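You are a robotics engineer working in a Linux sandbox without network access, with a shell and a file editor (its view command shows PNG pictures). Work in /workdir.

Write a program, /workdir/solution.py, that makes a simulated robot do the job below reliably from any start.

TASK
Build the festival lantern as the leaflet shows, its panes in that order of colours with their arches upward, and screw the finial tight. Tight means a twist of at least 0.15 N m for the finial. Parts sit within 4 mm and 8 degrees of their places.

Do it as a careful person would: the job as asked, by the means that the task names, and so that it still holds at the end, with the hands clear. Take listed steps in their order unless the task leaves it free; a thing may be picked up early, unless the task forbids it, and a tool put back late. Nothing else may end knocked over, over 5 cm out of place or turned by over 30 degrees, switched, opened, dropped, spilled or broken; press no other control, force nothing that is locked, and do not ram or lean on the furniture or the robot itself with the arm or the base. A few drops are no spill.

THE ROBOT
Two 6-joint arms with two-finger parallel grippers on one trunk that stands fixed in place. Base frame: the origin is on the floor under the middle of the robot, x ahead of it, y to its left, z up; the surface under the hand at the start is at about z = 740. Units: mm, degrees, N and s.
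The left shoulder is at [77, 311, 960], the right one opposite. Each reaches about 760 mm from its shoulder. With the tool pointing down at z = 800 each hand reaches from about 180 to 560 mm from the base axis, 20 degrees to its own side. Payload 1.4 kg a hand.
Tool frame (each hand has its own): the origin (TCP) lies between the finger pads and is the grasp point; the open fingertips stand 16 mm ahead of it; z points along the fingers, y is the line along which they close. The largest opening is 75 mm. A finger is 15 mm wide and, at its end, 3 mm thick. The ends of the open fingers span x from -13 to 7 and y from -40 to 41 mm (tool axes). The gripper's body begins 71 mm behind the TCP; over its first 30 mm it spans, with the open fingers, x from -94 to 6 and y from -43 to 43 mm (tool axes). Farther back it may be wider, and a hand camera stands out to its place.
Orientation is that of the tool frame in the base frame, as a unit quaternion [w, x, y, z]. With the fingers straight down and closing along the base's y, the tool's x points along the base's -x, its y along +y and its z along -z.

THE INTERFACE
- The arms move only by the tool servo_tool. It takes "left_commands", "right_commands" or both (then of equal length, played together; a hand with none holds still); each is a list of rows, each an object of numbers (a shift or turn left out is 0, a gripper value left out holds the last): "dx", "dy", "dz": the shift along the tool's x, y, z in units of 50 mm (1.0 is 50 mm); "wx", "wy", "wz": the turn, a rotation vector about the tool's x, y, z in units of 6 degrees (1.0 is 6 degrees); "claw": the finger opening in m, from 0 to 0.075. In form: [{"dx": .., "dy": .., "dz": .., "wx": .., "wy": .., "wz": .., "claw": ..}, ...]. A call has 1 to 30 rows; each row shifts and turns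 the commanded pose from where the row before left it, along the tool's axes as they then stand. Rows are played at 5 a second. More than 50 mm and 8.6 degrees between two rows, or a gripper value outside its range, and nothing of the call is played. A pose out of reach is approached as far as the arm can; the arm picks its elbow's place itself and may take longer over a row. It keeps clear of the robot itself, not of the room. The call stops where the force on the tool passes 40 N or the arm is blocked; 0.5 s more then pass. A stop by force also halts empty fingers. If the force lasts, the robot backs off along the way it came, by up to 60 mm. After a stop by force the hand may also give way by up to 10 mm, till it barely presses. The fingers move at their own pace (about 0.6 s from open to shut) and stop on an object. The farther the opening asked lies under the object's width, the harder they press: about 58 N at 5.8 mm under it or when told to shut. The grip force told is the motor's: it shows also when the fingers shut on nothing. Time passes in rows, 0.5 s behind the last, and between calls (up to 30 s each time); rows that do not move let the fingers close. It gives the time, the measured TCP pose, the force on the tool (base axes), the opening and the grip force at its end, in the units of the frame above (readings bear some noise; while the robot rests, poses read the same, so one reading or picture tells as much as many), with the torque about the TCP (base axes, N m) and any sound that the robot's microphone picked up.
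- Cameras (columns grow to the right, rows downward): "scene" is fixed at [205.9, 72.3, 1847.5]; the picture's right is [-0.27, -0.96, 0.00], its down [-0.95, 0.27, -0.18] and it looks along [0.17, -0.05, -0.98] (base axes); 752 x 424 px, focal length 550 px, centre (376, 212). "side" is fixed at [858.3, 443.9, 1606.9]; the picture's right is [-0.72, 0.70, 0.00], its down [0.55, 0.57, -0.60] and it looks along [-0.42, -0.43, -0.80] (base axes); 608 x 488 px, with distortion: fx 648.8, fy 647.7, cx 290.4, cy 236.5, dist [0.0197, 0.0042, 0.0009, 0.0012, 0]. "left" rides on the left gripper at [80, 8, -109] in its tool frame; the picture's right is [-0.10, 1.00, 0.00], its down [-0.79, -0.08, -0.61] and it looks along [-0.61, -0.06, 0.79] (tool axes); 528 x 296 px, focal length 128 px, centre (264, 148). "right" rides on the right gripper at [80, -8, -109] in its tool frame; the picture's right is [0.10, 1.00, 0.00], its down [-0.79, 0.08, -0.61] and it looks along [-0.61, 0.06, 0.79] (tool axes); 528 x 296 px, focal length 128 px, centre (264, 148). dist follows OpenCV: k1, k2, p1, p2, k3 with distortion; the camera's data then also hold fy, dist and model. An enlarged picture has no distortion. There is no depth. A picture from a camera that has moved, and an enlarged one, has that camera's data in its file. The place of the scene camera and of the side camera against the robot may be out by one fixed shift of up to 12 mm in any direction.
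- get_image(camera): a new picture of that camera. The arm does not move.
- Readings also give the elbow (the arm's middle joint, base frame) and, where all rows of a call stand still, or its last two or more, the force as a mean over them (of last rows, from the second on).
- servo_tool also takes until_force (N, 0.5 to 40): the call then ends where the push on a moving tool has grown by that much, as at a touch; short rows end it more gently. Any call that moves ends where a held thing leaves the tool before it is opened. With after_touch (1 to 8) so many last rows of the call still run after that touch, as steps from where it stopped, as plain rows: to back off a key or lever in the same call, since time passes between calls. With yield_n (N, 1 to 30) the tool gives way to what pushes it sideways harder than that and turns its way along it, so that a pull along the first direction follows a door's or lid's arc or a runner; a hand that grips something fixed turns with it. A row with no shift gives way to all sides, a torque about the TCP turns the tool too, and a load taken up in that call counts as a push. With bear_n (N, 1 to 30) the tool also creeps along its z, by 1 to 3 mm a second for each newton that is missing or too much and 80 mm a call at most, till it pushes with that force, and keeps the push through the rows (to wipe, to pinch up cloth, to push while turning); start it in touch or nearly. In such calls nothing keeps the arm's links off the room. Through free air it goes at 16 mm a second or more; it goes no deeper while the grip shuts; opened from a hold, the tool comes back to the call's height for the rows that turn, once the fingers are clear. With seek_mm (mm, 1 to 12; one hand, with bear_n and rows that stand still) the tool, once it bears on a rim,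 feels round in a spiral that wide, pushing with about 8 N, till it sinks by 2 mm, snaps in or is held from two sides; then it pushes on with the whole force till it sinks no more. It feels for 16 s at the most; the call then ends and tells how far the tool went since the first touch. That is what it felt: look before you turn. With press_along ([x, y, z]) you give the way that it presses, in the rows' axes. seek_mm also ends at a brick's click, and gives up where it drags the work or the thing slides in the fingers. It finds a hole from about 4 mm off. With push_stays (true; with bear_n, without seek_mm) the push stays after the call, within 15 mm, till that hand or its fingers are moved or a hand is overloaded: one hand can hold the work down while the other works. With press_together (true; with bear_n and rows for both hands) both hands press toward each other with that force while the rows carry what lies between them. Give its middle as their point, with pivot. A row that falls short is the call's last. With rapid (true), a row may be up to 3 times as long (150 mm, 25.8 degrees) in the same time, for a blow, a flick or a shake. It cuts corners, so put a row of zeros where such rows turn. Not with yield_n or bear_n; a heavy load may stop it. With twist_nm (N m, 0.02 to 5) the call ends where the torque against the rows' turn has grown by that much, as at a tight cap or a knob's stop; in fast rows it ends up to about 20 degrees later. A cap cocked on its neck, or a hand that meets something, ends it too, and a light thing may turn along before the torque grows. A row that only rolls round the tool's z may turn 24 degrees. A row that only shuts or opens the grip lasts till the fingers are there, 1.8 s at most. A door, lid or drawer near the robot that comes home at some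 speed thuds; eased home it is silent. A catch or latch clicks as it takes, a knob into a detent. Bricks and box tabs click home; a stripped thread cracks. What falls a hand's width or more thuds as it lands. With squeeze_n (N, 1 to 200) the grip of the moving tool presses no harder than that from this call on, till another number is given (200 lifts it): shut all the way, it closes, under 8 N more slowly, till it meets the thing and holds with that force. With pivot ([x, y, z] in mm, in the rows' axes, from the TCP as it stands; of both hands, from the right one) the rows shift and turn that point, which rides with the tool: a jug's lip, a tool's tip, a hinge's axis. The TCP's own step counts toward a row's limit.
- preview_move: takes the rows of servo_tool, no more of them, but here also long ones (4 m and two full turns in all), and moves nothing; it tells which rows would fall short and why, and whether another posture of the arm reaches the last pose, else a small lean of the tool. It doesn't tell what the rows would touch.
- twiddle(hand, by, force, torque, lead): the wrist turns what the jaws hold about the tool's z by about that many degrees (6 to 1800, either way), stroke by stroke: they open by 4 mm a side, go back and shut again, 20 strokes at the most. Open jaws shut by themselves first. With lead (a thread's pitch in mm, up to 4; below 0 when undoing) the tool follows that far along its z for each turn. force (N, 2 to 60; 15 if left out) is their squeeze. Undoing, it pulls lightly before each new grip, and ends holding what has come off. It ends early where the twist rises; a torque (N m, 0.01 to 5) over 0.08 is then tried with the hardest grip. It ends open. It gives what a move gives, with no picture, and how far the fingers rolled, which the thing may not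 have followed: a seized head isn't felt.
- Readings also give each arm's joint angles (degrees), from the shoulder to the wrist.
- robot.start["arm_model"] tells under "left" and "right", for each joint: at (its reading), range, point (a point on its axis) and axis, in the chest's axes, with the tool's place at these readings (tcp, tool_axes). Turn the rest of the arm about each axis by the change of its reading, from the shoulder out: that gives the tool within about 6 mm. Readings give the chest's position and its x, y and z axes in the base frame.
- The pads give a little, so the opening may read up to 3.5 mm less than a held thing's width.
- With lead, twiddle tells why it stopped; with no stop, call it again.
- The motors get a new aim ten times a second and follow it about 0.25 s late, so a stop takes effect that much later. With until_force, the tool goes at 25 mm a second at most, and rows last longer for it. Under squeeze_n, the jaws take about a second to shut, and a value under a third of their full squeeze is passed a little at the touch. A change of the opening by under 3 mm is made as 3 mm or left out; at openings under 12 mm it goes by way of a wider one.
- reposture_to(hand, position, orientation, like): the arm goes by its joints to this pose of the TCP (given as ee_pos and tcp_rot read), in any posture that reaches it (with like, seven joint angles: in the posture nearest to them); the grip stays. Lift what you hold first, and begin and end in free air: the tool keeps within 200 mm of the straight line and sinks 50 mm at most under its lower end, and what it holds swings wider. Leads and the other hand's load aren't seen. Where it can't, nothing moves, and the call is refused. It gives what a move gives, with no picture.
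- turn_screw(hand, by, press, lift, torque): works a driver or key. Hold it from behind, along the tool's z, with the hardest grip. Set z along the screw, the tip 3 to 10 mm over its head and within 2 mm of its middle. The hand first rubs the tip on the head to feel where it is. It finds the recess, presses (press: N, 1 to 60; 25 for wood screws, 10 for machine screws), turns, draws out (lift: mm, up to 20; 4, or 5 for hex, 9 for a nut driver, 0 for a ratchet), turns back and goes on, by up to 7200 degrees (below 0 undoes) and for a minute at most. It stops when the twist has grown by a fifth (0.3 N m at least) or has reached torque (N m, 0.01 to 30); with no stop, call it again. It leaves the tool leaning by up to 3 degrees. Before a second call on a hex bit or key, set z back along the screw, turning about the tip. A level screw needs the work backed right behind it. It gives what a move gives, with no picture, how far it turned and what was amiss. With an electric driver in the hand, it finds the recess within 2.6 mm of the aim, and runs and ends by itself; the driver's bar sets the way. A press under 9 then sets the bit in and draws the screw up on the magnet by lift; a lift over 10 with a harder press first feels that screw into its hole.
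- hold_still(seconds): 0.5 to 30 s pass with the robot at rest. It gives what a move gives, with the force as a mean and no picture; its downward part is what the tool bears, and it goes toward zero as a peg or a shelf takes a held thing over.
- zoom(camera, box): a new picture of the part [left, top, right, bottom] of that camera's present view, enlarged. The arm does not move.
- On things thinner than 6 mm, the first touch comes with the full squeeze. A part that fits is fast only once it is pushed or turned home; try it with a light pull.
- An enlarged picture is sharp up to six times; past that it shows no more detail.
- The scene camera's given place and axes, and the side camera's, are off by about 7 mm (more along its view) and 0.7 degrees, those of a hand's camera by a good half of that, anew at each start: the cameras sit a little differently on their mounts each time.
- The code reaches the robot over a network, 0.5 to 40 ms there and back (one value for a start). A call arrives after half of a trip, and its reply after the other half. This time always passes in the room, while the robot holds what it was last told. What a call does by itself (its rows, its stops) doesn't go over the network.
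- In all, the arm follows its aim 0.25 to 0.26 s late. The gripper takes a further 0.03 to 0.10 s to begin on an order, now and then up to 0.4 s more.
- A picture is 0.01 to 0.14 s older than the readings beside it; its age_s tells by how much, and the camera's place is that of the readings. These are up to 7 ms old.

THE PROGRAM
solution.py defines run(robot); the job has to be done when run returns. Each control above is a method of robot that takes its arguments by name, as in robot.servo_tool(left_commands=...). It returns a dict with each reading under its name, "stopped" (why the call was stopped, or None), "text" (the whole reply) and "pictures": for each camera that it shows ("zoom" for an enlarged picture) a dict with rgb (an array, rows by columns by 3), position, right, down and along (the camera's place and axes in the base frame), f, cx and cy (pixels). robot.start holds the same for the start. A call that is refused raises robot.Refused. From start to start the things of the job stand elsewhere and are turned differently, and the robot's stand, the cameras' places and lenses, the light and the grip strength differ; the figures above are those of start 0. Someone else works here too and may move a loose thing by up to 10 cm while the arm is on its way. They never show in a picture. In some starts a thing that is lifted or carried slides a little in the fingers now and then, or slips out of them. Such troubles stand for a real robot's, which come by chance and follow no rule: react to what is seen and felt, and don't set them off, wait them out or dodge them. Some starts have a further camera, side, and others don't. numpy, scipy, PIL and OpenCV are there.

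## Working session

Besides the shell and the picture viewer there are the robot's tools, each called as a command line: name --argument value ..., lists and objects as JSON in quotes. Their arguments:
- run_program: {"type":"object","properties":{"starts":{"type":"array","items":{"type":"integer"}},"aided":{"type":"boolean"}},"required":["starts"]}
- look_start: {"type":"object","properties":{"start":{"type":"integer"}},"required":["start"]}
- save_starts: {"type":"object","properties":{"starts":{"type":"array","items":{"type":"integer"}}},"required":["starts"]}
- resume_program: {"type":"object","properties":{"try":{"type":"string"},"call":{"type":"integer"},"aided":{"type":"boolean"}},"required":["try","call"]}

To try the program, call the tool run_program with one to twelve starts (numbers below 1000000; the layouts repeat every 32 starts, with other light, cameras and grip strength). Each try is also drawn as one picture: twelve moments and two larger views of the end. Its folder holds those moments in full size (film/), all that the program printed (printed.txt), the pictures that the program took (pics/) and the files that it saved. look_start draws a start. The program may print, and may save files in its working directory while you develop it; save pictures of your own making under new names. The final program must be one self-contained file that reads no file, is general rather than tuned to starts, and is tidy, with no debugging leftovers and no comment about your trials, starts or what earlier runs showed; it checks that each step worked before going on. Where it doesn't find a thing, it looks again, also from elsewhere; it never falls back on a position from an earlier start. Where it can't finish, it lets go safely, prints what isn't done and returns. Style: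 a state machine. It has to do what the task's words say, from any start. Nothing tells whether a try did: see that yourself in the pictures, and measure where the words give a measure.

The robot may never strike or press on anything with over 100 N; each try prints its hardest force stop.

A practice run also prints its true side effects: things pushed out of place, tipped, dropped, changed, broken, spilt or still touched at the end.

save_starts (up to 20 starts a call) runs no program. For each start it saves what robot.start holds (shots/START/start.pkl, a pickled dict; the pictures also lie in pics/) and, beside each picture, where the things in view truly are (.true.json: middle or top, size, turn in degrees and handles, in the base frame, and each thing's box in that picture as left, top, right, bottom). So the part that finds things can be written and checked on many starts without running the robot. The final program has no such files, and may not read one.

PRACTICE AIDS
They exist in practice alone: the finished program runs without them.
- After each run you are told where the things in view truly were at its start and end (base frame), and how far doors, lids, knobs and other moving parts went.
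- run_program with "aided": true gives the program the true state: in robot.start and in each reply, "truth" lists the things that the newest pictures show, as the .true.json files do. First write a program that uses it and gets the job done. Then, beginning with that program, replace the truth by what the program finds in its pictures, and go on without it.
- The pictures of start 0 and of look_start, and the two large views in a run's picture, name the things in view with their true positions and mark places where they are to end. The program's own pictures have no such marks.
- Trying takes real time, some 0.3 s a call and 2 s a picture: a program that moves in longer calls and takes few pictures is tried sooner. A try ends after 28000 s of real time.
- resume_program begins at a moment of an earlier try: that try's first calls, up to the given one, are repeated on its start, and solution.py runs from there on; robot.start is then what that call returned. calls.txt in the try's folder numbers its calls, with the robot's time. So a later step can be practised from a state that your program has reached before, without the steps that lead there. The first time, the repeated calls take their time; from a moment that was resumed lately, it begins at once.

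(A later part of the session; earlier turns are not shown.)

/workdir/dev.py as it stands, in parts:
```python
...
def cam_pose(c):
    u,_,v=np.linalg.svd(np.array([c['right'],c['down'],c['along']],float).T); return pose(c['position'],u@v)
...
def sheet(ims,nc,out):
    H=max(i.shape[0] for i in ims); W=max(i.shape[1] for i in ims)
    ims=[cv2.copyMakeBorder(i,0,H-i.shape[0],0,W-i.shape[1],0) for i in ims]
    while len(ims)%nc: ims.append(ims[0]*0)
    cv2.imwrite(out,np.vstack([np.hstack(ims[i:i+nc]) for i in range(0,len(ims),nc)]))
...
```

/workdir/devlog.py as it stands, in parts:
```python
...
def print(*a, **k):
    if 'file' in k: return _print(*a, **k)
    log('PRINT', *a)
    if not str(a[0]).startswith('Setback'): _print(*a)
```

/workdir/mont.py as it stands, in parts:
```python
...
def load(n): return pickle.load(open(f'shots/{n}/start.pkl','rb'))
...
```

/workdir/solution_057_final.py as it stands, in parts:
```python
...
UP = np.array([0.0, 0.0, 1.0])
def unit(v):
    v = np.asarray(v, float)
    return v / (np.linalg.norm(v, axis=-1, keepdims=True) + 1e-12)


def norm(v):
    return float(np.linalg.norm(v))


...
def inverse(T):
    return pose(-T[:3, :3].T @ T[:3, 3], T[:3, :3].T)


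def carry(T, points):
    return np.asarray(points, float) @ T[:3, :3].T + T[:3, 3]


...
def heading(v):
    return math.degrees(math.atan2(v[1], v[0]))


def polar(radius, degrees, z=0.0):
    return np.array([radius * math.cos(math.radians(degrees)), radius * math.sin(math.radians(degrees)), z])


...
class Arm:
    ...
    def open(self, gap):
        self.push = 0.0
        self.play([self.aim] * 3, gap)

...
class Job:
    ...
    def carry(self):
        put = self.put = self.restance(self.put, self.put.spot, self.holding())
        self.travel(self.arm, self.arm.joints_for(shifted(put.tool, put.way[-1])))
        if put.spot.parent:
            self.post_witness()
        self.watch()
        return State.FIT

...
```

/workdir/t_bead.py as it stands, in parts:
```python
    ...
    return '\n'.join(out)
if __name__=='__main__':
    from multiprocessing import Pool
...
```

run_program --starts '[24,25,26,27,28,29,30,31,1024,1025,1026,1027]'

```text
start 24: the program ran to its end; ended at 1722 s after 1738 calls; force stops 0; side effects: none; picture: runs/057_start24/film.png
truly, at the start (base frame, mm): lantern pillar middle [465.0, 165.0, 802.0], turned -90.0 degrees; lantern pane middle [465.0, 292.0, 792.0], turned -90.0 degrees; lantern pillar middle [540.0, 165.0, 802.0], turned -90.0 degrees; lantern pane middle [540.0, 372.0, 792.0], turned -90.0 degrees; lantern pillar middle [615.0, 165.0, 802.0], turned -90.0 degrees; lantern pane middle [540.0, 292.0, 792.0], turned -90.0 degrees; lantern pillar middle [465.0, 220.0, 802.0], turned -90.0 degrees; lantern pane middle [615.0, 372.0, 792.0], turned -90.0 degrees; lantern pillar middle [540.0, 220.0, 802.0], turned -90.0 degrees; lantern pane middle [615.0, 292.0, 792.0], turned -90.0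 degrees; lantern pillar middle [615.0, 220.0, 802.0], turned -90.0 degrees; lantern pane middle [465.0, 372.0, 792.0], turned -90.0 degrees; candle holder middle [392.0, -357.0, 757.0], turned -18.0 degrees; battery candle middle [419.0, -173.0, 775.0], turned 83.0 degrees; roof ring middle [580.0, -180.0, 755.0], turned -90.0 degrees; lantern dome middle [574.0, -379.0, 794.0], turned 138.0 degrees
truly, at the end (base frame, mm): lantern pillar middle [623.0, -13.0, 818.0], turned -118.0 degrees; lantern pane middle [594.0, -29.0, 808.0], turned -151.0 degrees; lantern pillar middle [565.0, -45.0, 818.0], turned -121.0 degrees; lantern pane middle [624.0, 20.0, 808.0], turned 89.0 degrees; lantern pillar middle [509.0, -11.0, 818.0], turned -137.0 degrees; lantern pane middle [537.0, -28.0, 808.0], turned -31.0 degrees; lantern pillar middle [624.0, 54.0, 818.0], turned -88.0 degrees; lantern pane middle [539.0, 69.0, 808.0], turned -151.0 degrees; lantern pillar middle [567.0, 87.0, 818.0], turned -101.0 degrees; lantern pane middle [511.0, 21.0, 808.0], turned 89.0 degrees; lantern pillar middle [509.0, 54.0, 818.0], turned -126.0 degrees; lantern pane middle [595.0, 70.0, 808.0], turned 149.0 degrees; candle holder middle [566.0, 20.0, 773.0], turned 30.0 degrees; battery candle middle [567.0, 20.0, 799.0], turned 101.0 degrees; roof ring middle [566.0, 21.0, 861.0], turned -91.0 degrees; lantern dome middle [566.0, 20.0, 905.0], turned 122.0 degrees
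Setback: the holder does not go in
The finial is tight: 0.30 N m.
The lantern is built.

start 25: the program ran to its end; ended at 1473 s after 1417 calls; force stops 0; side effects: none; picture: runs/057_start25/film.png
truly, at the start (base frame, mm): lantern pillar middle [365.0, 165.0, 802.0], turned -90.0 degrees; lantern pane middle [365.0, 292.0, 792.0], turned -90.0 degrees; lantern pillar middle [440.0, 165.0, 802.0], turned -90.0 degrees; lantern pane middle [440.0, 372.0, 792.0], turned -90.0 degrees; lantern pillar middle [515.0, 165.0, 802.0], turned -90.0 degrees; lantern pane middle [440.0, 292.0, 792.0], turned -90.0 degrees; lantern pillar middle [365.0, 220.0, 802.0], turned -90.0 degrees; lantern pane middle [515.0, 372.0, 792.0], turned -90.0 degrees; lantern pillar middle [440.0, 220.0, 802.0], turned -90.0 degrees; lantern pane middle [515.0, 292.0, 792.0], turned -90.0 degrees; lantern pillar middle [515.0, 220.0, 802.0], turned -90.0 degrees; lantern pane middle [365.0, 372.0, 792.0], turned -90.0 degrees; candle holder middle [299.0, -104.0, 757.0], turned -70.0 degrees; battery candle middle [356.0, -258.0, 775.0], turned -87.0 degrees; roof ring middle [480.0, -180.0, 755.0], turned -90.0 degrees; lantern dome middle [449.0, -417.0, 791.0], turned 150.0 degrees
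truly, at the end (base frame, mm): lantern pillar middle [522.0, -14.0, 818.0], turned -122.0 degrees; lantern pane middle [492.0, -28.0, 808.0], turned 30.0 degrees; lantern pillar middle [523.0, 52.0, 818.0], turned -125.0 degrees; lantern pane middle [521.0, 20.0, 808.0], turned 90.0 degrees; lantern pillar middle [466.0, 86.0, 818.0], turned -125.0 degrees; lantern pane middle [493.0, 68.0, 808.0], turned -30.0 degrees; lantern pillar middle [465.0, -46.0, 818.0], turned -140.0 degrees; lantern pane middle [438.0, 68.0, 808.0], turned -150.0 degrees; lantern pillar middle [408.0, -13.0, 818.0], turned -130.0 degrees; lantern pane middle [410.0, 20.0, 808.0], turned -91.0 degrees; lantern pillar middle [408.0, 53.0, 818.0], turned -131.0 degrees; lantern pane middle [436.0, -30.0, 808.0], turned 149.0 degrees; candle holder middle [465.0, 20.0, 773.0], turned 50.0 degrees; battery candle middle [466.0, 20.0, 799.0], turned -62.0 degrees; roof ring middle [465.0, 20.0, 861.0], turned -91.0 degrees; lantern dome middle [464.0, 20.0, 905.0], turned 68.0 degrees
Setback: the holder is not where it was
The finial is tight: 0.27 N m.
The lantern is built.

start 26: the program ran to its end; ended at 1577 s after 1591 calls; force stops 0; side effects: none; picture: runs/057_start26/film.png
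truly, at the start (base frame, mm): lantern pillar middle [465.0, 215.0, 802.0], turned -90.0 degrees; lantern pane middle [465.0, 342.0, 792.0], turned -90.0 degrees; lantern pillar middle [540.0, 215.0, 802.0], turned -90.0 degrees; lantern pane middle [540.0, 422.0, 792.0], turned -90.0 degrees; lantern pillar middle [615.0, 215.0, 802.0], turned -90.0 degrees; lantern pane middle [540.0, 342.0, 792.0], turned -90.0 degrees; lantern pillar middle [465.0, 270.0, 802.0], turned -90.0 degrees; lantern pane middle [615.0, 422.0, 792.0], turned -90.0 degrees; lantern pillar middle [540.0, 270.0, 802.0], turned -90.0 degrees; lantern pane middle [615.0, 342.0, 792.0], turned -90.0 degrees; lantern pillar middle [615.0, 270.0, 802.0], turned -90.0 degrees; lantern pane middle [465.0, 422.0, 792.0], turned -90.0 degrees; candle holder middle [408.0, 262.0, 757.0], turned 128.0 degrees; battery candle middle [373.0, -38.0, 775.0], turned 171.0 degrees; roof ring middle [580.0, -130.0, 755.0], turned -90.0 degrees; lantern dome middle [488.0, -310.0, 794.0], turned -9.0 degrees
truly, at the end (base frame, mm): lantern pillar middle [622.0, 36.0, 818.0], turned -125.0 degrees; lantern pane middle [593.0, 21.0, 808.0], turned -151.0 degrees; lantern pillar middle [566.0, 4.0, 818.0], turned -127.0 degrees; lantern pane middle [621.0, 68.0, 808.0], turned 89.0 degrees; lantern pillar middle [508.0, 37.0, 818.0], turned -126.0 degrees; lantern pane middle [538.0, 22.0, 808.0], turned 149.0 degrees; lantern pillar middle [623.0, 102.0, 818.0], turned -114.0 degrees; lantern pane middle [539.0, 118.0, 808.0], turned -151.0 degrees; lantern pillar middle [566.0, 135.0, 818.0], turned -108.0 degrees; lantern pane middle [511.0, 70.0, 808.0], turned 89.0 degrees; lantern pillar middle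 [509.0, 103.0, 818.0], turned -113.0 degrees; lantern pane middle [595.0, 119.0, 808.0], turned 150.0 degrees; candle holder middle [567.0, 69.0, 773.0], turned 129.0 degrees; battery candle middle [567.0, 69.0, 799.0], turned -169.0 degrees; roof ring middle [566.0, 69.0, 861.0], turned -91.0 degrees; lantern dome middle [565.0, 69.0, 905.0], turned -47.0 degrees
Setback: the candle is not to be seen in the hand
Setback: the candle is not to be seen in the hand
The finial is tight: 0.25 N m.
The lantern is built.

start 27: the program ran to its end; ended at 1521 s after 1526 calls; force stops 0; side effects: none; picture: runs/057_start27/film.png
truly, at the start (base frame, mm): lantern pillar middle [415.0, 165.0, 802.0], turned -90.0 degrees; lantern pane middle [415.0, 292.0, 792.0], turned -90.0 degrees; lantern pillar middle [490.0, 165.0, 802.0], turned -90.0 degrees; lantern pane middle [490.0, 372.0, 792.0], turned -90.0 degrees; lantern pillar middle [565.0, 165.0, 802.0], turned -90.0 degrees; lantern pane middle [490.0, 292.0, 792.0], turned -90.0 degrees; lantern pillar middle [415.0, 220.0, 802.0], turned -90.0 degrees; lantern pane middle [565.0, 372.0, 792.0], turned -90.0 degrees; lantern pillar middle [490.0, 220.0, 802.0], turned -90.0 degrees; lantern pane middle [565.0, 292.0, 792.0], turned -90.0 degrees; lantern pillar middle [565.0, 220.0, 802.0], turned -90.0 degrees; lantern pane middle [415.0, 372.0, 792.0], turned -90.0 degrees; candle holder middle [328.0, 56.0, 757.0], turned -151.0 degrees; battery candle middle [477.0, -365.0, 775.0], turned -179.0 degrees; roof ring middle [530.0, -180.0, 755.0], turned -90.0 degrees; lantern dome middle [619.0, -331.0, 794.0], turned -82.0 degrees
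truly, at the end (base frame, mm): lantern pillar middle [572.0, -13.0, 818.0], turned -126.0 degrees; lantern pane middle [542.0, -28.0, 808.0], turned 29.0 degrees; lantern pillar middle [572.0, 53.0, 818.0], turned -126.0 degrees; lantern pane middle [570.0, 20.0, 808.0], turned 89.0 degrees; lantern pillar middle [516.0, 87.0, 818.0], turned -121.0 degrees; lantern pane middle [543.0, 68.0, 808.0], turned -31.0 degrees; lantern pillar middle [514.0, -45.0, 818.0], turned -139.0 degrees; lantern pane middle [488.0, 69.0, 808.0], turned -151.0 degrees; lantern pillar middle [458.0, -12.0, 818.0], turned -139.0 degrees; lantern pane middle [458.0, 21.0, 808.0], turned 89.0 degrees; lantern pillar middle [458.0, 54.0, 818.0], turned -124.0 degrees; lantern pane middle [487.0, -27.0, 808.0], turned 149.0 degrees; candle holder middle [515.0, 21.0, 773.0], turned 107.0 degrees; battery candle middle [515.0, 22.0, 799.0], turned -144.0 degrees; roof ring middle [515.0, 21.0, 861.0], turned -91.0 degrees; lantern dome middle [516.0, 21.0, 905.0], turned -151.0 degrees
The finial is tight: 0.25 N m.
The lantern is built.

start 28: the program ran to its end; ended at 1562 s after 1579 calls; force stops 0; side effects: none; picture: runs/057_start28/film.png
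truly, at the start (base frame, mm): lantern pillar middle [465.0, 215.0, 802.0], turned -90.0 degrees; lantern pane middle [465.0, 342.0, 792.0], turned -90.0 degrees; lantern pillar middle [540.0, 215.0, 802.0], turned -90.0 degrees; lantern pane middle [540.0, 422.0, 792.0], turned -90.0 degrees; lantern pillar middle [615.0, 215.0, 802.0], turned -90.0 degrees; lantern pane middle [540.0, 342.0, 792.0], turned -90.0 degrees; lantern pillar middle [465.0, 270.0, 802.0], turned -90.0 degrees; lantern pane middle [615.0, 422.0, 792.0], turned -90.0 degrees; lantern pillar middle [540.0, 270.0, 802.0], turned -90.0 degrees; lantern pane middle [615.0, 342.0, 792.0], turned -90.0 degrees; lantern pillar middle [615.0, 270.0, 802.0], turned -90.0 degrees; lantern pane middle [465.0, 422.0, 792.0], turned -90.0 degrees; candle holder middle [419.0, -7.0, 757.0], turned 71.0 degrees; battery candle middle [429.0, 75.0, 775.0], turned -8.0 degrees; roof ring middle [580.0, -130.0, 755.0], turned -90.0 degrees; lantern dome middle [580.0, -327.0, 794.0], turned -137.0 degrees
truly, at the end (base frame, mm): lantern pillar middle [623.0, 36.0, 818.0], turned -123.0 degrees; lantern pane middle [594.0, 21.0, 808.0], turned -151.0 degrees; lantern pillar middle [565.0, 3.0, 818.0], turned -123.0 degrees; lantern pane middle [622.0, 68.0, 808.0], turned 89.0 degrees; lantern pillar middle [509.0, 37.0, 818.0], turned -122.0 degrees; lantern pane middle [537.0, 20.0, 808.0], turned 149.0 degrees; lantern pillar middle [624.0, 101.0, 818.0], turned -109.0 degrees; lantern pane middle [540.0, 118.0, 808.0], turned -151.0 degrees; lantern pillar middle [567.0, 135.0, 818.0], turned -109.0 degrees; lantern pane middle [509.0, 70.0, 808.0], turned 89.0 degrees; lantern pillar middle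 [510.0, 103.0, 818.0], turned -108.0 degrees; lantern pane middle [595.0, 117.0, 808.0], turned 149.0 degrees; candle holder middle [566.0, 69.0, 773.0], turned 101.0 degrees; battery candle middle [567.0, 69.0, 799.0], turned 17.0 degrees; roof ring middle [566.0, 69.0, 861.0], turned -91.0 degrees; lantern dome middle [568.0, 70.0, 905.0], turned -174.0 degrees
Setback: the right arm was stopped: stopped in row 11 (right hand): the held thing left the tool; the commanded pose is now the measured one
The finial is tight: 0.30 N m.
The lantern is built.

start 29: the program ran to its end; ended at 1463 s after 1349 calls; force stops 0; side effects: none; picture: runs/057_start29/film.png
truly, at the start (base frame, mm): lantern pillar middle [315.0, 115.0, 802.0], turned -90.0 degrees; lantern pane middle [315.0, 242.0, 792.0], turned -90.0 degrees; lantern pillar middle [390.0, 115.0, 802.0], turned -90.0 degrees; lantern pane middle [390.0, 322.0, 792.0], turned -90.0 degrees; lantern pillar middle [465.0, 115.0, 802.0], turned -90.0 degrees; lantern pane middle [390.0, 242.0, 792.0], turned -90.0 degrees; lantern pillar middle [315.0, 170.0, 802.0], turned -90.0 degrees; lantern pane middle [465.0, 322.0, 792.0], turned -90.0 degrees; lantern pillar middle [390.0, 170.0, 802.0], turned -90.0 degrees; lantern pane middle [465.0, 242.0, 792.0], turned -90.0 degrees; lantern pillar middle [465.0, 170.0, 802.0], turned -90.0 degrees; lantern pane middle [315.0, 322.0, 792.0], turned -90.0 degrees; candle holder middle [235.0, -147.0, 757.0], turned -90.0 degrees; battery candle middle [252.0, -429.0, 775.0], turned -161.0 degrees; roof ring middle [430.0, -230.0, 755.0], turned -90.0 degrees; lantern dome middle [451.0, -408.0, 794.0], turned -24.0 degrees
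truly, at the end (base frame, mm): lantern pillar middle [473.0, -63.0, 818.0], turned -117.0 degrees; lantern pane middle [444.0, -79.0, 808.0], turned -151.0 degrees; lantern pillar middle [473.0, 3.0, 818.0], turned -131.0 degrees; lantern pane middle [471.0, -30.0, 808.0], turned 90.0 degrees; lantern pillar middle [417.0, 37.0, 818.0], turned -127.0 degrees; lantern pane middle [444.0, 20.0, 808.0], turned -31.0 degrees; lantern pillar middle [415.0, -95.0, 818.0], turned -123.0 degrees; lantern pane middle [389.0, 19.0, 808.0], turned -150.0 degrees; lantern pillar middle [359.0, -61.0, 818.0], turned -131.0 degrees; lantern pane middle [361.0, -28.0, 808.0], turned -90.0 degrees; lantern pillar middle [359.0, 4.0, 818.0], turned -145.0 degrees; lantern pane middle [387.0, -77.0, 808.0], turned 150.0 degrees; candle holder middle [416.0, -30.0, 773.0], turned -15.0 degrees; battery candle middle [416.0, -29.0, 799.0], turned -12.0 degrees; roof ring middle [416.0, -30.0, 861.0], turned -31.0 degrees; lantern dome middle [416.0, -31.0, 905.0], turned -5.0 degrees
Setback: the bead is not where it was
The finial is tight: 0.31 N m.
The lantern is built.

start 30: the program ran to its end; ended at 1495 s after 1452 calls; force stops 0; side effects: none; picture: runs/057_start30/film.png
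truly, at the start (base frame, mm): lantern pillar middle [365.0, 115.0, 802.0], turned -90.0 degrees; lantern pane middle [365.0, 242.0, 792.0], turned -90.0 degrees; lantern pillar middle [440.0, 115.0, 802.0], turned -90.0 degrees; lantern pane middle [440.0, 322.0, 792.0], turned -90.0 degrees; lantern pillar middle [515.0, 115.0, 802.0], turned -90.0 degrees; lantern pane middle [440.0, 242.0, 792.0], turned -90.0 degrees; lantern pillar middle [365.0, 170.0, 802.0], turned -90.0 degrees; lantern pane middle [515.0, 322.0, 792.0], turned -90.0 degrees; lantern pillar middle [440.0, 170.0, 802.0], turned -90.0 degrees; lantern pane middle [515.0, 242.0, 792.0], turned -90.0 degrees; lantern pillar middle [515.0, 170.0, 802.0], turned -90.0 degrees; lantern pane middle [365.0, 322.0, 792.0], turned -90.0 degrees; candle holder middle [273.0, -176.0, 757.0], turned 1.0 degrees; battery candle middle [341.0, -354.0, 775.0], turned -13.0 degrees; roof ring middle [480.0, -230.0, 755.0], turned -90.0 degrees; lantern dome middle [562.0, -426.0, 794.0], turned -83.0 degrees
truly, at the end (base frame, mm): lantern pillar middle [523.0, -63.0, 818.0], turned -126.0 degrees; lantern pane middle [494.0, -79.0, 808.0], turned -150.0 degrees; lantern pillar middle [523.0, 3.0, 818.0], turned -121.0 degrees; lantern pane middle [522.0, -30.0, 808.0], turned 90.0 degrees; lantern pillar middle [467.0, 36.0, 818.0], turned -121.0 degrees; lantern pane middle [494.0, 18.0, 808.0], turned -30.0 degrees; lantern pillar middle [465.0, -95.0, 818.0], turned -124.0 degrees; lantern pane middle [438.0, 18.0, 808.0], turned -150.0 degrees; lantern pillar middle [409.0, -62.0, 818.0], turned -126.0 degrees; lantern pane middle [409.0, -29.0, 808.0], turned -90.0 degrees; lantern pillar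 middle [409.0, 4.0, 818.0], turned -129.0 degrees; lantern pane middle [438.0, -77.0, 808.0], turned 150.0 degrees; candle holder middle [466.0, -29.0, 773.0], turned -127.0 degrees; battery candle middle [466.0, -28.0, 799.0], turned -79.0 degrees; roof ring middle [466.0, -30.0, 861.0], turned -31.0 degrees; lantern dome middle [465.0, -30.0, 905.0], turned -131.0 degrees
The finial is tight: 0.27 N m.
The lantern is built.

start 31: the program ran to its end; ended at 1453 s after 1371 calls; force stops 0; side effects: none; picture: runs/057_start31/film.png
truly, at the start (base frame, mm): lantern pillar middle [365.0, 115.0, 802.0], turned -90.0 degrees; lantern pane middle [365.0, 242.0, 792.0], turned -90.0 degrees; lantern pillar middle [440.0, 115.0, 802.0], turned -90.0 degrees; lantern pane middle [440.0, 322.0, 792.0], turned -90.0 degrees; lantern pillar middle [515.0, 115.0, 802.0], turned -90.0 degrees; lantern pane middle [440.0, 242.0, 792.0], turned -90.0 degrees; lantern pillar middle [365.0, 170.0, 802.0], turned -90.0 degrees; lantern pane middle [515.0, 322.0, 792.0], turned -90.0 degrees; lantern pillar middle [440.0, 170.0, 802.0], turned -90.0 degrees; lantern pane middle [515.0, 242.0, 792.0], turned -90.0 degrees; lantern pillar middle [515.0, 170.0, 802.0], turned -90.0 degrees; lantern pane middle [365.0, 322.0, 792.0], turned -90.0 degrees; candle holder middle [294.0, -84.0, 757.0], turned 124.0 degrees; battery candle middle [246.0, -167.0, 766.0], turned -122.0 degrees; roof ring middle [470.0, -284.0, 755.0], turned -88.0 degrees; lantern dome middle [496.0, -460.0, 791.0], turned -120.0 degrees
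truly, at the end (base frame, mm): lantern pillar middle [523.0, -63.0, 818.0], turned -122.0 degrees; lantern pane middle [494.0, -79.0, 808.0], turned -151.0 degrees; lantern pillar middle [524.0, 3.0, 818.0], turned -120.0 degrees; lantern pane middle [521.0, -29.0, 808.0], turned 90.0 degrees; lantern pillar middle [467.0, 37.0, 818.0], turned -122.0 degrees; lantern pane middle [494.0, 19.0, 808.0], turned -30.0 degrees; lantern pillar middle [465.0, -95.0, 818.0], turned -124.0 degrees; lantern pane middle [439.0, 19.0, 808.0], turned -150.0 degrees; lantern pillar middle [409.0, -62.0, 818.0], turned -134.0 degrees; lantern pane middle [411.0, -28.0, 808.0], turned -90.0 degrees; lantern pillar middle [409.0, 5.0, 818.0], turned -131.0 degrees; candle holder middle [466.0, -29.0, 773.0], turned -148.0 degrees; battery candle middle [465.0, -29.0, 799.0], turned -19.0 degrees; roof ring middle [466.0, -29.0, 861.0], turned -91.0 degrees; lantern dome middle [465.0, -29.0, 905.0], turned -71.0 degrees; finial bead middle [465.0, -29.0, 935.0], turned -17.0 degrees
The finial is tight: 0.25 N m.
The lantern is built.

start 1024: the program ran to its end; ended at 1438 s after 1350 calls; force stops 0; side effects: none; picture: runs/057_start1024/film.png
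truly, at the start (base frame, mm): lantern pillar middle [365.0, 115.0, 802.0], turned -90.0 degrees; lantern pane middle [365.0, 242.0, 792.0], turned -90.0 degrees; lantern pillar middle [440.0, 115.0, 802.0], turned -90.0 degrees; lantern pane middle [440.0, 322.0, 792.0], turned -90.0 degrees; lantern pillar middle [515.0, 115.0, 802.0], turned -90.0 degrees; lantern pane middle [440.0, 242.0, 792.0], turned -90.0 degrees; lantern pillar middle [365.0, 170.0, 802.0], turned -90.0 degrees; lantern pane middle [515.0, 322.0, 792.0], turned -90.0 degrees; lantern pillar middle [440.0, 170.0, 802.0], turned -90.0 degrees; lantern pane middle [515.0, 242.0, 792.0], turned -90.0 degrees; lantern pillar middle [515.0, 170.0, 802.0], turned -90.0 degrees; lantern pane middle [365.0, 322.0, 792.0], turned -90.0 degrees; candle holder middle [579.0, 41.0, 757.0], turned 87.0 degrees; battery candle middle [244.0, -191.0, 766.0], turned -164.0 degrees; roof ring middle [480.0, -230.0, 755.0], turned -90.0 degrees; lantern dome middle [413.0, -434.0, 794.0], turned 62.0 degrees
truly, at the end (base frame, mm): lantern pillar middle [523.0, -63.0, 818.0], turned -127.0 degrees; lantern pane middle [494.0, -79.0, 808.0], turned -151.0 degrees; lantern pillar middle [523.0, 3.0, 818.0], turned -123.0 degrees; lantern pane middle [521.0, -30.0, 808.0], turned 90.0 degrees; lantern pillar middle [467.0, 37.0, 818.0], turned -121.0 degrees; lantern pane middle [494.0, 18.0, 808.0], turned -30.0 degrees; lantern pillar middle [465.0, -95.0, 818.0], turned -123.0 degrees; lantern pane middle [439.0, 19.0, 808.0], turned -150.0 degrees; lantern pillar middle [409.0, -62.0, 818.0], turned -130.0 degrees; lantern pane middle [411.0, -29.0, 808.0], turned -90.0 degrees; lantern pillar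 middle [409.0, 4.0, 818.0], turned -127.0 degrees; lantern pane middle [437.0, -79.0, 808.0], turned 150.0 degrees; candle holder middle [466.0, -30.0, 773.0], turned 57.0 degrees; battery candle middle [466.0, -29.0, 799.0], turned -55.0 degrees; roof ring middle [466.0, -29.0, 861.0], turned -31.0 degrees; lantern dome middle [466.0, -30.0, 905.0], turned 90.0 degrees
The finial is tight: 0.29 N m.
The lantern is built.

start 1025: the program ran to its end; ended at 1409 s after 1410 calls; force stops 0; side effects: none; picture: runs/057_start1025/film.png
truly, at the start (base frame, mm): lantern pillar middle [365.0, 165.0, 802.0], turned -90.0 degrees; lantern pane middle [365.0, 292.0, 792.0], turned -90.0 degrees; lantern pillar middle [440.0, 165.0, 802.0], turned -90.0 degrees; lantern pane middle [440.0, 372.0, 792.0], turned -90.0 degrees; lantern pillar middle [515.0, 165.0, 802.0], turned -90.0 degrees; lantern pane middle [440.0, 292.0, 792.0], turned -90.0 degrees; lantern pillar middle [365.0, 220.0, 802.0], turned -90.0 degrees; lantern pane middle [515.0, 372.0, 792.0], turned -90.0 degrees; lantern pillar middle [440.0, 220.0, 802.0], turned -90.0 degrees; lantern pane middle [515.0, 292.0, 792.0], turned -90.0 degrees; lantern pillar middle [515.0, 220.0, 802.0], turned -90.0 degrees; lantern pane middle [365.0, 372.0, 792.0], turned -90.0 degrees; candle holder middle [267.0, -12.0, 757.0], turned 90.0 degrees; battery candle middle [245.0, -304.0, 770.0], turned -90.0 degrees; roof ring middle [519.0, -204.0, 755.0], turned 5.0 degrees; lantern dome middle [474.0, -363.0, 794.0], turned -86.0 degrees
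truly, at the end (base frame, mm): lantern pillar middle [523.0, -14.0, 818.0], turned -128.0 degrees; lantern pane middle [493.0, -29.0, 808.0], turned 29.0 degrees; lantern pillar middle [524.0, 52.0, 818.0], turned -118.0 degrees; lantern pane middle [523.0, 19.0, 808.0], turned 89.0 degrees; lantern pillar middle [467.0, 86.0, 818.0], turned -122.0 degrees; lantern pane middle [495.0, 67.0, 808.0], turned -31.0 degrees; lantern pillar middle [465.0, -46.0, 818.0], turned -132.0 degrees; lantern pane middle [439.0, 68.0, 808.0], turned -151.0 degrees; lantern pillar middle [408.0, -12.0, 818.0], turned -130.0 degrees; lantern pane middle [409.0, 20.0, 808.0], turned -91.0 degrees; lantern pillar middle [410.0, 54.0, 818.0], turned -129.0 degrees; lantern pane middle [437.0, -29.0, 808.0], turned 149.0 degrees; candle holder middle [465.0, 19.0, 773.0], turned -147.0 degrees; battery candle middle [465.0, 19.0, 799.0], turned 61.0 degrees; roof ring middle [466.0, 19.0, 861.0], turned 29.0 degrees; lantern dome middle [466.0, 18.0, 905.0], turned -47.0 degrees
The finial is tight: 0.25 N m.
The lantern is built.

start 1026: the program ran to its end; ended at 1516 s after 1530 calls; force stops 0; side effects: none; picture: runs/057_start1026/film.png
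truly, at the start (base frame, mm): lantern pillar middle [365.0, 65.0, 802.0], turned -90.0 degrees; lantern pane middle [365.0, 192.0, 792.0], turned -90.0 degrees; lantern pillar middle [440.0, 65.0, 802.0], turned -90.0 degrees; lantern pane middle [440.0, 272.0, 792.0], turned -90.0 degrees; lantern pillar middle [515.0, 65.0, 802.0], turned -90.0 degrees; lantern pane middle [440.0, 192.0, 792.0], turned -90.0 degrees; lantern pillar middle [365.0, 120.0, 802.0], turned -90.0 degrees; lantern pane middle [515.0, 272.0, 792.0], turned -90.0 degrees; lantern pillar middle [440.0, 120.0, 802.0], turned -90.0 degrees; lantern pane middle [515.0, 192.0, 792.0], turned -90.0 degrees; lantern pillar middle [515.0, 120.0, 802.0], turned -90.0 degrees; lantern pane middle [365.0, 272.0, 792.0], turned -90.0 degrees; candle holder middle [329.0, -5.0, 757.0], turned 96.0 degrees; battery candle middle [245.0, -17.0, 770.0], turned -35.0 degrees; roof ring middle [455.0, -347.0, 755.0], turned -90.0 degrees; lantern dome middle [481.0, -522.0, 790.0], turned 107.0 degrees
truly, at the end (base frame, mm): lantern pillar middle [523.0, -113.0, 818.0], turned -132.0 degrees; lantern pane middle [493.0, -127.0, 808.0], turned -150.0 degrees; lantern pillar middle [523.0, -47.0, 818.0], turned -120.0 degrees; lantern pane middle [521.0, -80.0, 808.0], turned -90.0 degrees; lantern pillar middle [467.0, -14.0, 818.0], turned -119.0 degrees; lantern pane middle [495.0, -32.0, 808.0], turned -30.0 degrees; lantern pillar middle [465.0, -145.0, 818.0], turned -123.0 degrees; lantern pane middle [439.0, -31.0, 808.0], turned 30.0 degrees; lantern pillar middle [409.0, -112.0, 818.0], turned -109.0 degrees; lantern pane middle [411.0, -79.0, 808.0], turned -90.0 degrees; lantern pillar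 middle [409.0, -46.0, 818.0], turned -128.0 degrees; lantern pane middle [437.0, -129.0, 808.0], turned -31.0 degrees; candle holder middle [466.0, -79.0, 773.0], turned 50.0 degrees; battery candle middle [465.0, -79.0, 799.0], turned -110.0 degrees; roof ring middle [466.0, -80.0, 861.0], turned -31.0 degrees; lantern dome middle [467.0, -79.0, 905.0], turned 149.0 degrees
The finial is tight: 0.31 N m.
The lantern is built.

start 1027: the program ran to its end; ended at 1740 s after 1695 calls; force stops 0; side effects: none; picture: runs/057_start1027/film.png
truly, at the start (base frame, mm): lantern pillar middle [465.0, 215.0, 802.0], turned -90.0 degrees; lantern pane middle [465.0, 342.0, 792.0], turned -90.0 degrees; lantern pillar middle [540.0, 215.0, 802.0], turned -90.0 degrees; lantern pane middle [540.0, 422.0, 792.0], turned -90.0 degrees; lantern pillar middle [615.0, 215.0, 802.0], turned -90.0 degrees; lantern pane middle [540.0, 342.0, 792.0], turned -90.0 degrees; lantern pillar middle [465.0, 270.0, 802.0], turned -90.0 degrees; lantern pane middle [615.0, 422.0, 792.0], turned -90.0 degrees; lantern pillar middle [540.0, 270.0, 802.0], turned -90.0 degrees; lantern pane middle [615.0, 342.0, 792.0], turned -90.0 degrees; lantern pillar middle [615.0, 270.0, 802.0], turned -90.0 degrees; lantern pane middle [465.0, 422.0, 792.0], turned -90.0 degrees; candle holder middle [434.0, 47.0, 757.0], turned 87.0 degrees; battery candle middle [351.0, -155.0, 771.0], turned 16.0 degrees; roof ring middle [517.0, -179.0, 755.0], turned -14.0 degrees; lantern dome middle [454.0, -382.0, 790.0], turned 48.0 degrees
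truly, at the end (base frame, mm): lantern pillar middle [623.0, 36.0, 818.0], turned -106.0 degrees; lantern pane middle [594.0, 22.0, 808.0], turned -151.0 degrees; lantern pillar middle [566.0, 4.0, 818.0], turned -123.0 degrees; lantern pane middle [622.0, 69.0, 808.0], turned 89.0 degrees; lantern pillar middle [509.0, 38.0, 818.0], turned -126.0 degrees; lantern pane middle [538.0, 21.0, 808.0], turned 149.0 degrees; lantern pillar middle [624.0, 102.0, 818.0], turned -113.0 degrees; lantern pane middle [540.0, 118.0, 808.0], turned -151.0 degrees; lantern pillar middle [568.0, 136.0, 818.0], turned -113.0 degrees; lantern pane middle [510.0, 70.0, 808.0], turned 89.0 degrees; lantern pillar middle [510.0, 103.0, 818.0], turned -107.0 degrees; lantern pane middle [595.0, 117.0, 808.0], turned 149.0 degrees; candle holder middle [567.0, 69.0, 773.0], turned 78.0 degrees; battery candle middle [567.0, 69.0, 799.0], turned 44.0 degrees; roof ring middle [567.0, 69.0, 861.0], turned 29.0 degrees; lantern dome middle [566.0, 69.0, 905.0], turned 38.0 degrees
Setback: the finial is not where it was
The finial is tight: 0.29 N m.
The lantern is built.
```

```bash
cd /workdir; ls runs/057_start31 runs/057_start31/film; python3 -c "
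import cv2,glob
for f in sorted(glob.glob('runs/057_start31/film/*'))[-3:]+['runs/057_start31/film.png']: 
    im=cv2.imread(f); print(f,None if im is None else im.shape)"; ls runs/057_start31/pics | tail -6
```

```text
runs/057_start31:
calls.txt
film
film.png
pics
printed.txt
solution.py

runs/057_start31/film:
00_0s.png
01_42s.png
02_100s.png
03_141s.png
04_214s.png
05_348s.png
06_486s.png
07_743s.png
08_870s.png
09_1020s.png
10_1258s.png
11_1453s.png
runs/057_start31/film/09_1020s.png (400, 640, 3)
runs/057_start31/film/10_1258s.png (400, 640, 3)
runs/057_start31/film/11_1453s.png (400, 640, 3)
runs/057_start31/film.png (1000, 1280, 3)
995_zoom.json
995_zoom.png
998_right.json
998_right.png
999_zoom.json
999_zoom.png
```

View /workdir/runs/057_start31/film.png

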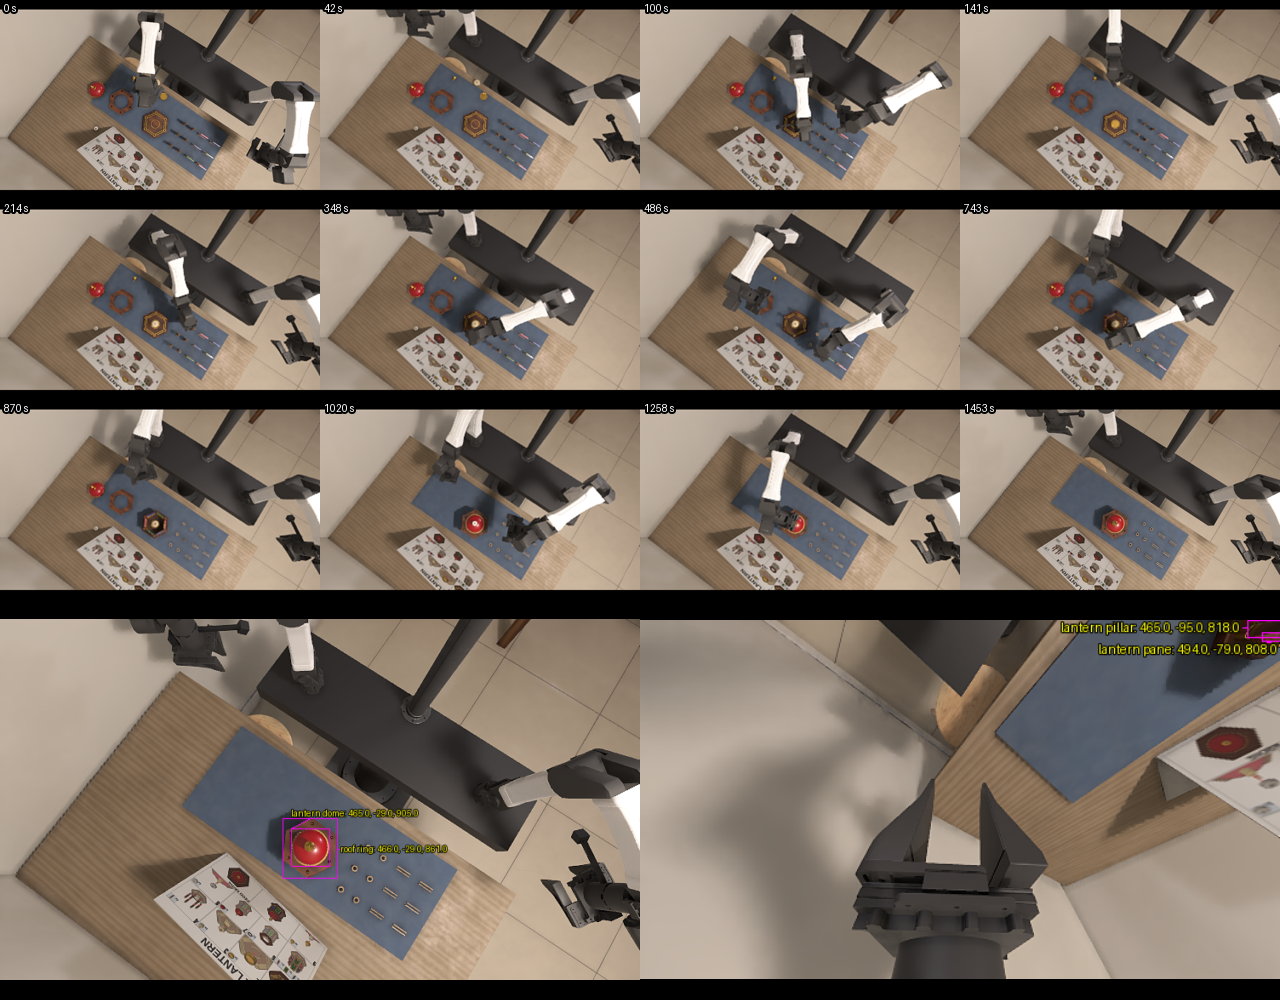

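```bash
cd /workdir && cat > v57.py <<'E'
from dev import *
O={24:(565,20),25:(465,20),26:(565,70),27:(515,20),28:(565,70),29:(415,-30),30:(465,-30),31:(465,-30),1024:(465,-30),1025:(465,20),1026:(465,-80),1027:(565,70)}
def pics(n):
    fs=sorted(glob.glob(f'runs/057_start{n}/pics/*.json'),key=lambda f:int(os.path.basename(f).split('_')[0]))
    return [(f[:-5]+'.png',json.load(open(f))) for f in fs]
def label(im,s): cv2.putText(im,s,(4,16),cv2.FONT_HERSHEY_SIMPLEX,.5,(0,255,255),1); return im
def rectify(f,c,P,half,size):
    "the picture as a camera at the same place, aimed at P and upright, would see it"
    T=cam_pose(c); z=unit(P-T[:3,3]); x=unit(np.cross(z,UP)); y=np.cross(z,x); s=np.linspace(-half,half,size)
    Q=P+s[None,:,None]*x+s[:,None,None]*y; L=carry(inverse(T),Q); px=np.array([c['cx'],c['cy']])+c['f']*L[...,:2]/L[...,2:]
    return cv2.remap(cv2.imread(f),px[...,0].astype('f4'),px[...,1].astype('f4'),cv2.INTER_CUBIC)
if __name__=='__main__':
    ims=[]
    for n,o in O.items():
        P=np.array([*o,749+188.]); f,c=[p for p in pics(n) if 'zoom' in p[0]][-1]
        ims.append(label(rectify(f,c,P,55,300),str(n)))
    sheet(ims,4,'v/a.png')
E
python3 v57.py; head -c 600 runs/057_start31/pics/999_zoom.json
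```

```text
{"position": [326.3, -17.2, 984.4], "right": [0.4214, 0.9064, 0.0294], "down": [0.46, -0.2415, 0.8544], "along": [0.7815, -0.3465, -0.5188], "f": 235.2, "cx": 185.2, "cy": 194.4, "age_s": 0.045}
```

View /workdir/v/a.png

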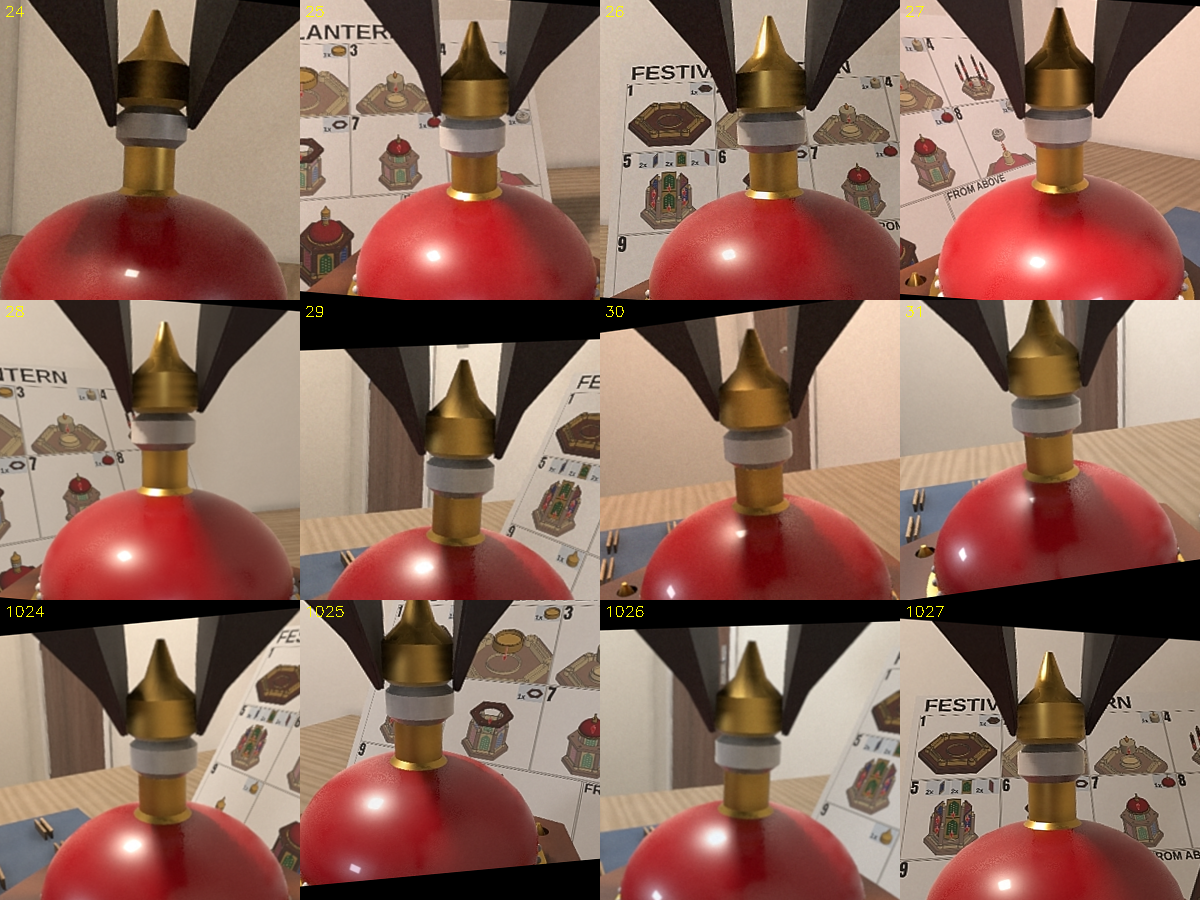

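```bash
cd /workdir && cat > v57b.py <<'E'
from v57 import *
def covers(c,f,P,r):
    T=cam_pose(c); L=carry(inverse(T),P+np.array([polar(r,a,z) for a in range(0,360,60) for z in(-35,30)]))
    if L[:,2].min()<20: return False
    px=np.array([c['cx'],c['cy']])+c['f']*L[:,:2]/L[:,2:]; h,w=cv2.imread(f).shape[:2]
    return (px>=0).all() and (px[:,0]<w).all() and (px[:,1]<h).all()
ims=[]
for n in map(int,sys.argv[1:]):
    o=O[n]; P=np.array([*o,749+62.]); ps=[p for p in pics(n) if 'zoom' in p[0] and p[1]['position'][2]<1400]
    for side in (1,-1):
        got=[]
        for f,c in ps[::-1]:
            d=np.array(c['position'])-P
            if side*d[1]>40 and norm(d)<480 and covers(c,f,P,50): got.append((f,c)); break
        f,c=got[0]; az=heading(np.array(c['position'])-P)
        ims.append(label(rectify(f,c,P,95,330),f'{n} #{os.path.basename(f)[:4]} from {az%360:.0f}'))
sheet(ims,4,'v/a.png')
E
python3 v57b.py 24 25 26 27 28 29 && cp v/a.png v/b.png && python3 v57b.py 30 31 1024 1025 1026 1027
```

```text
(no output)
```

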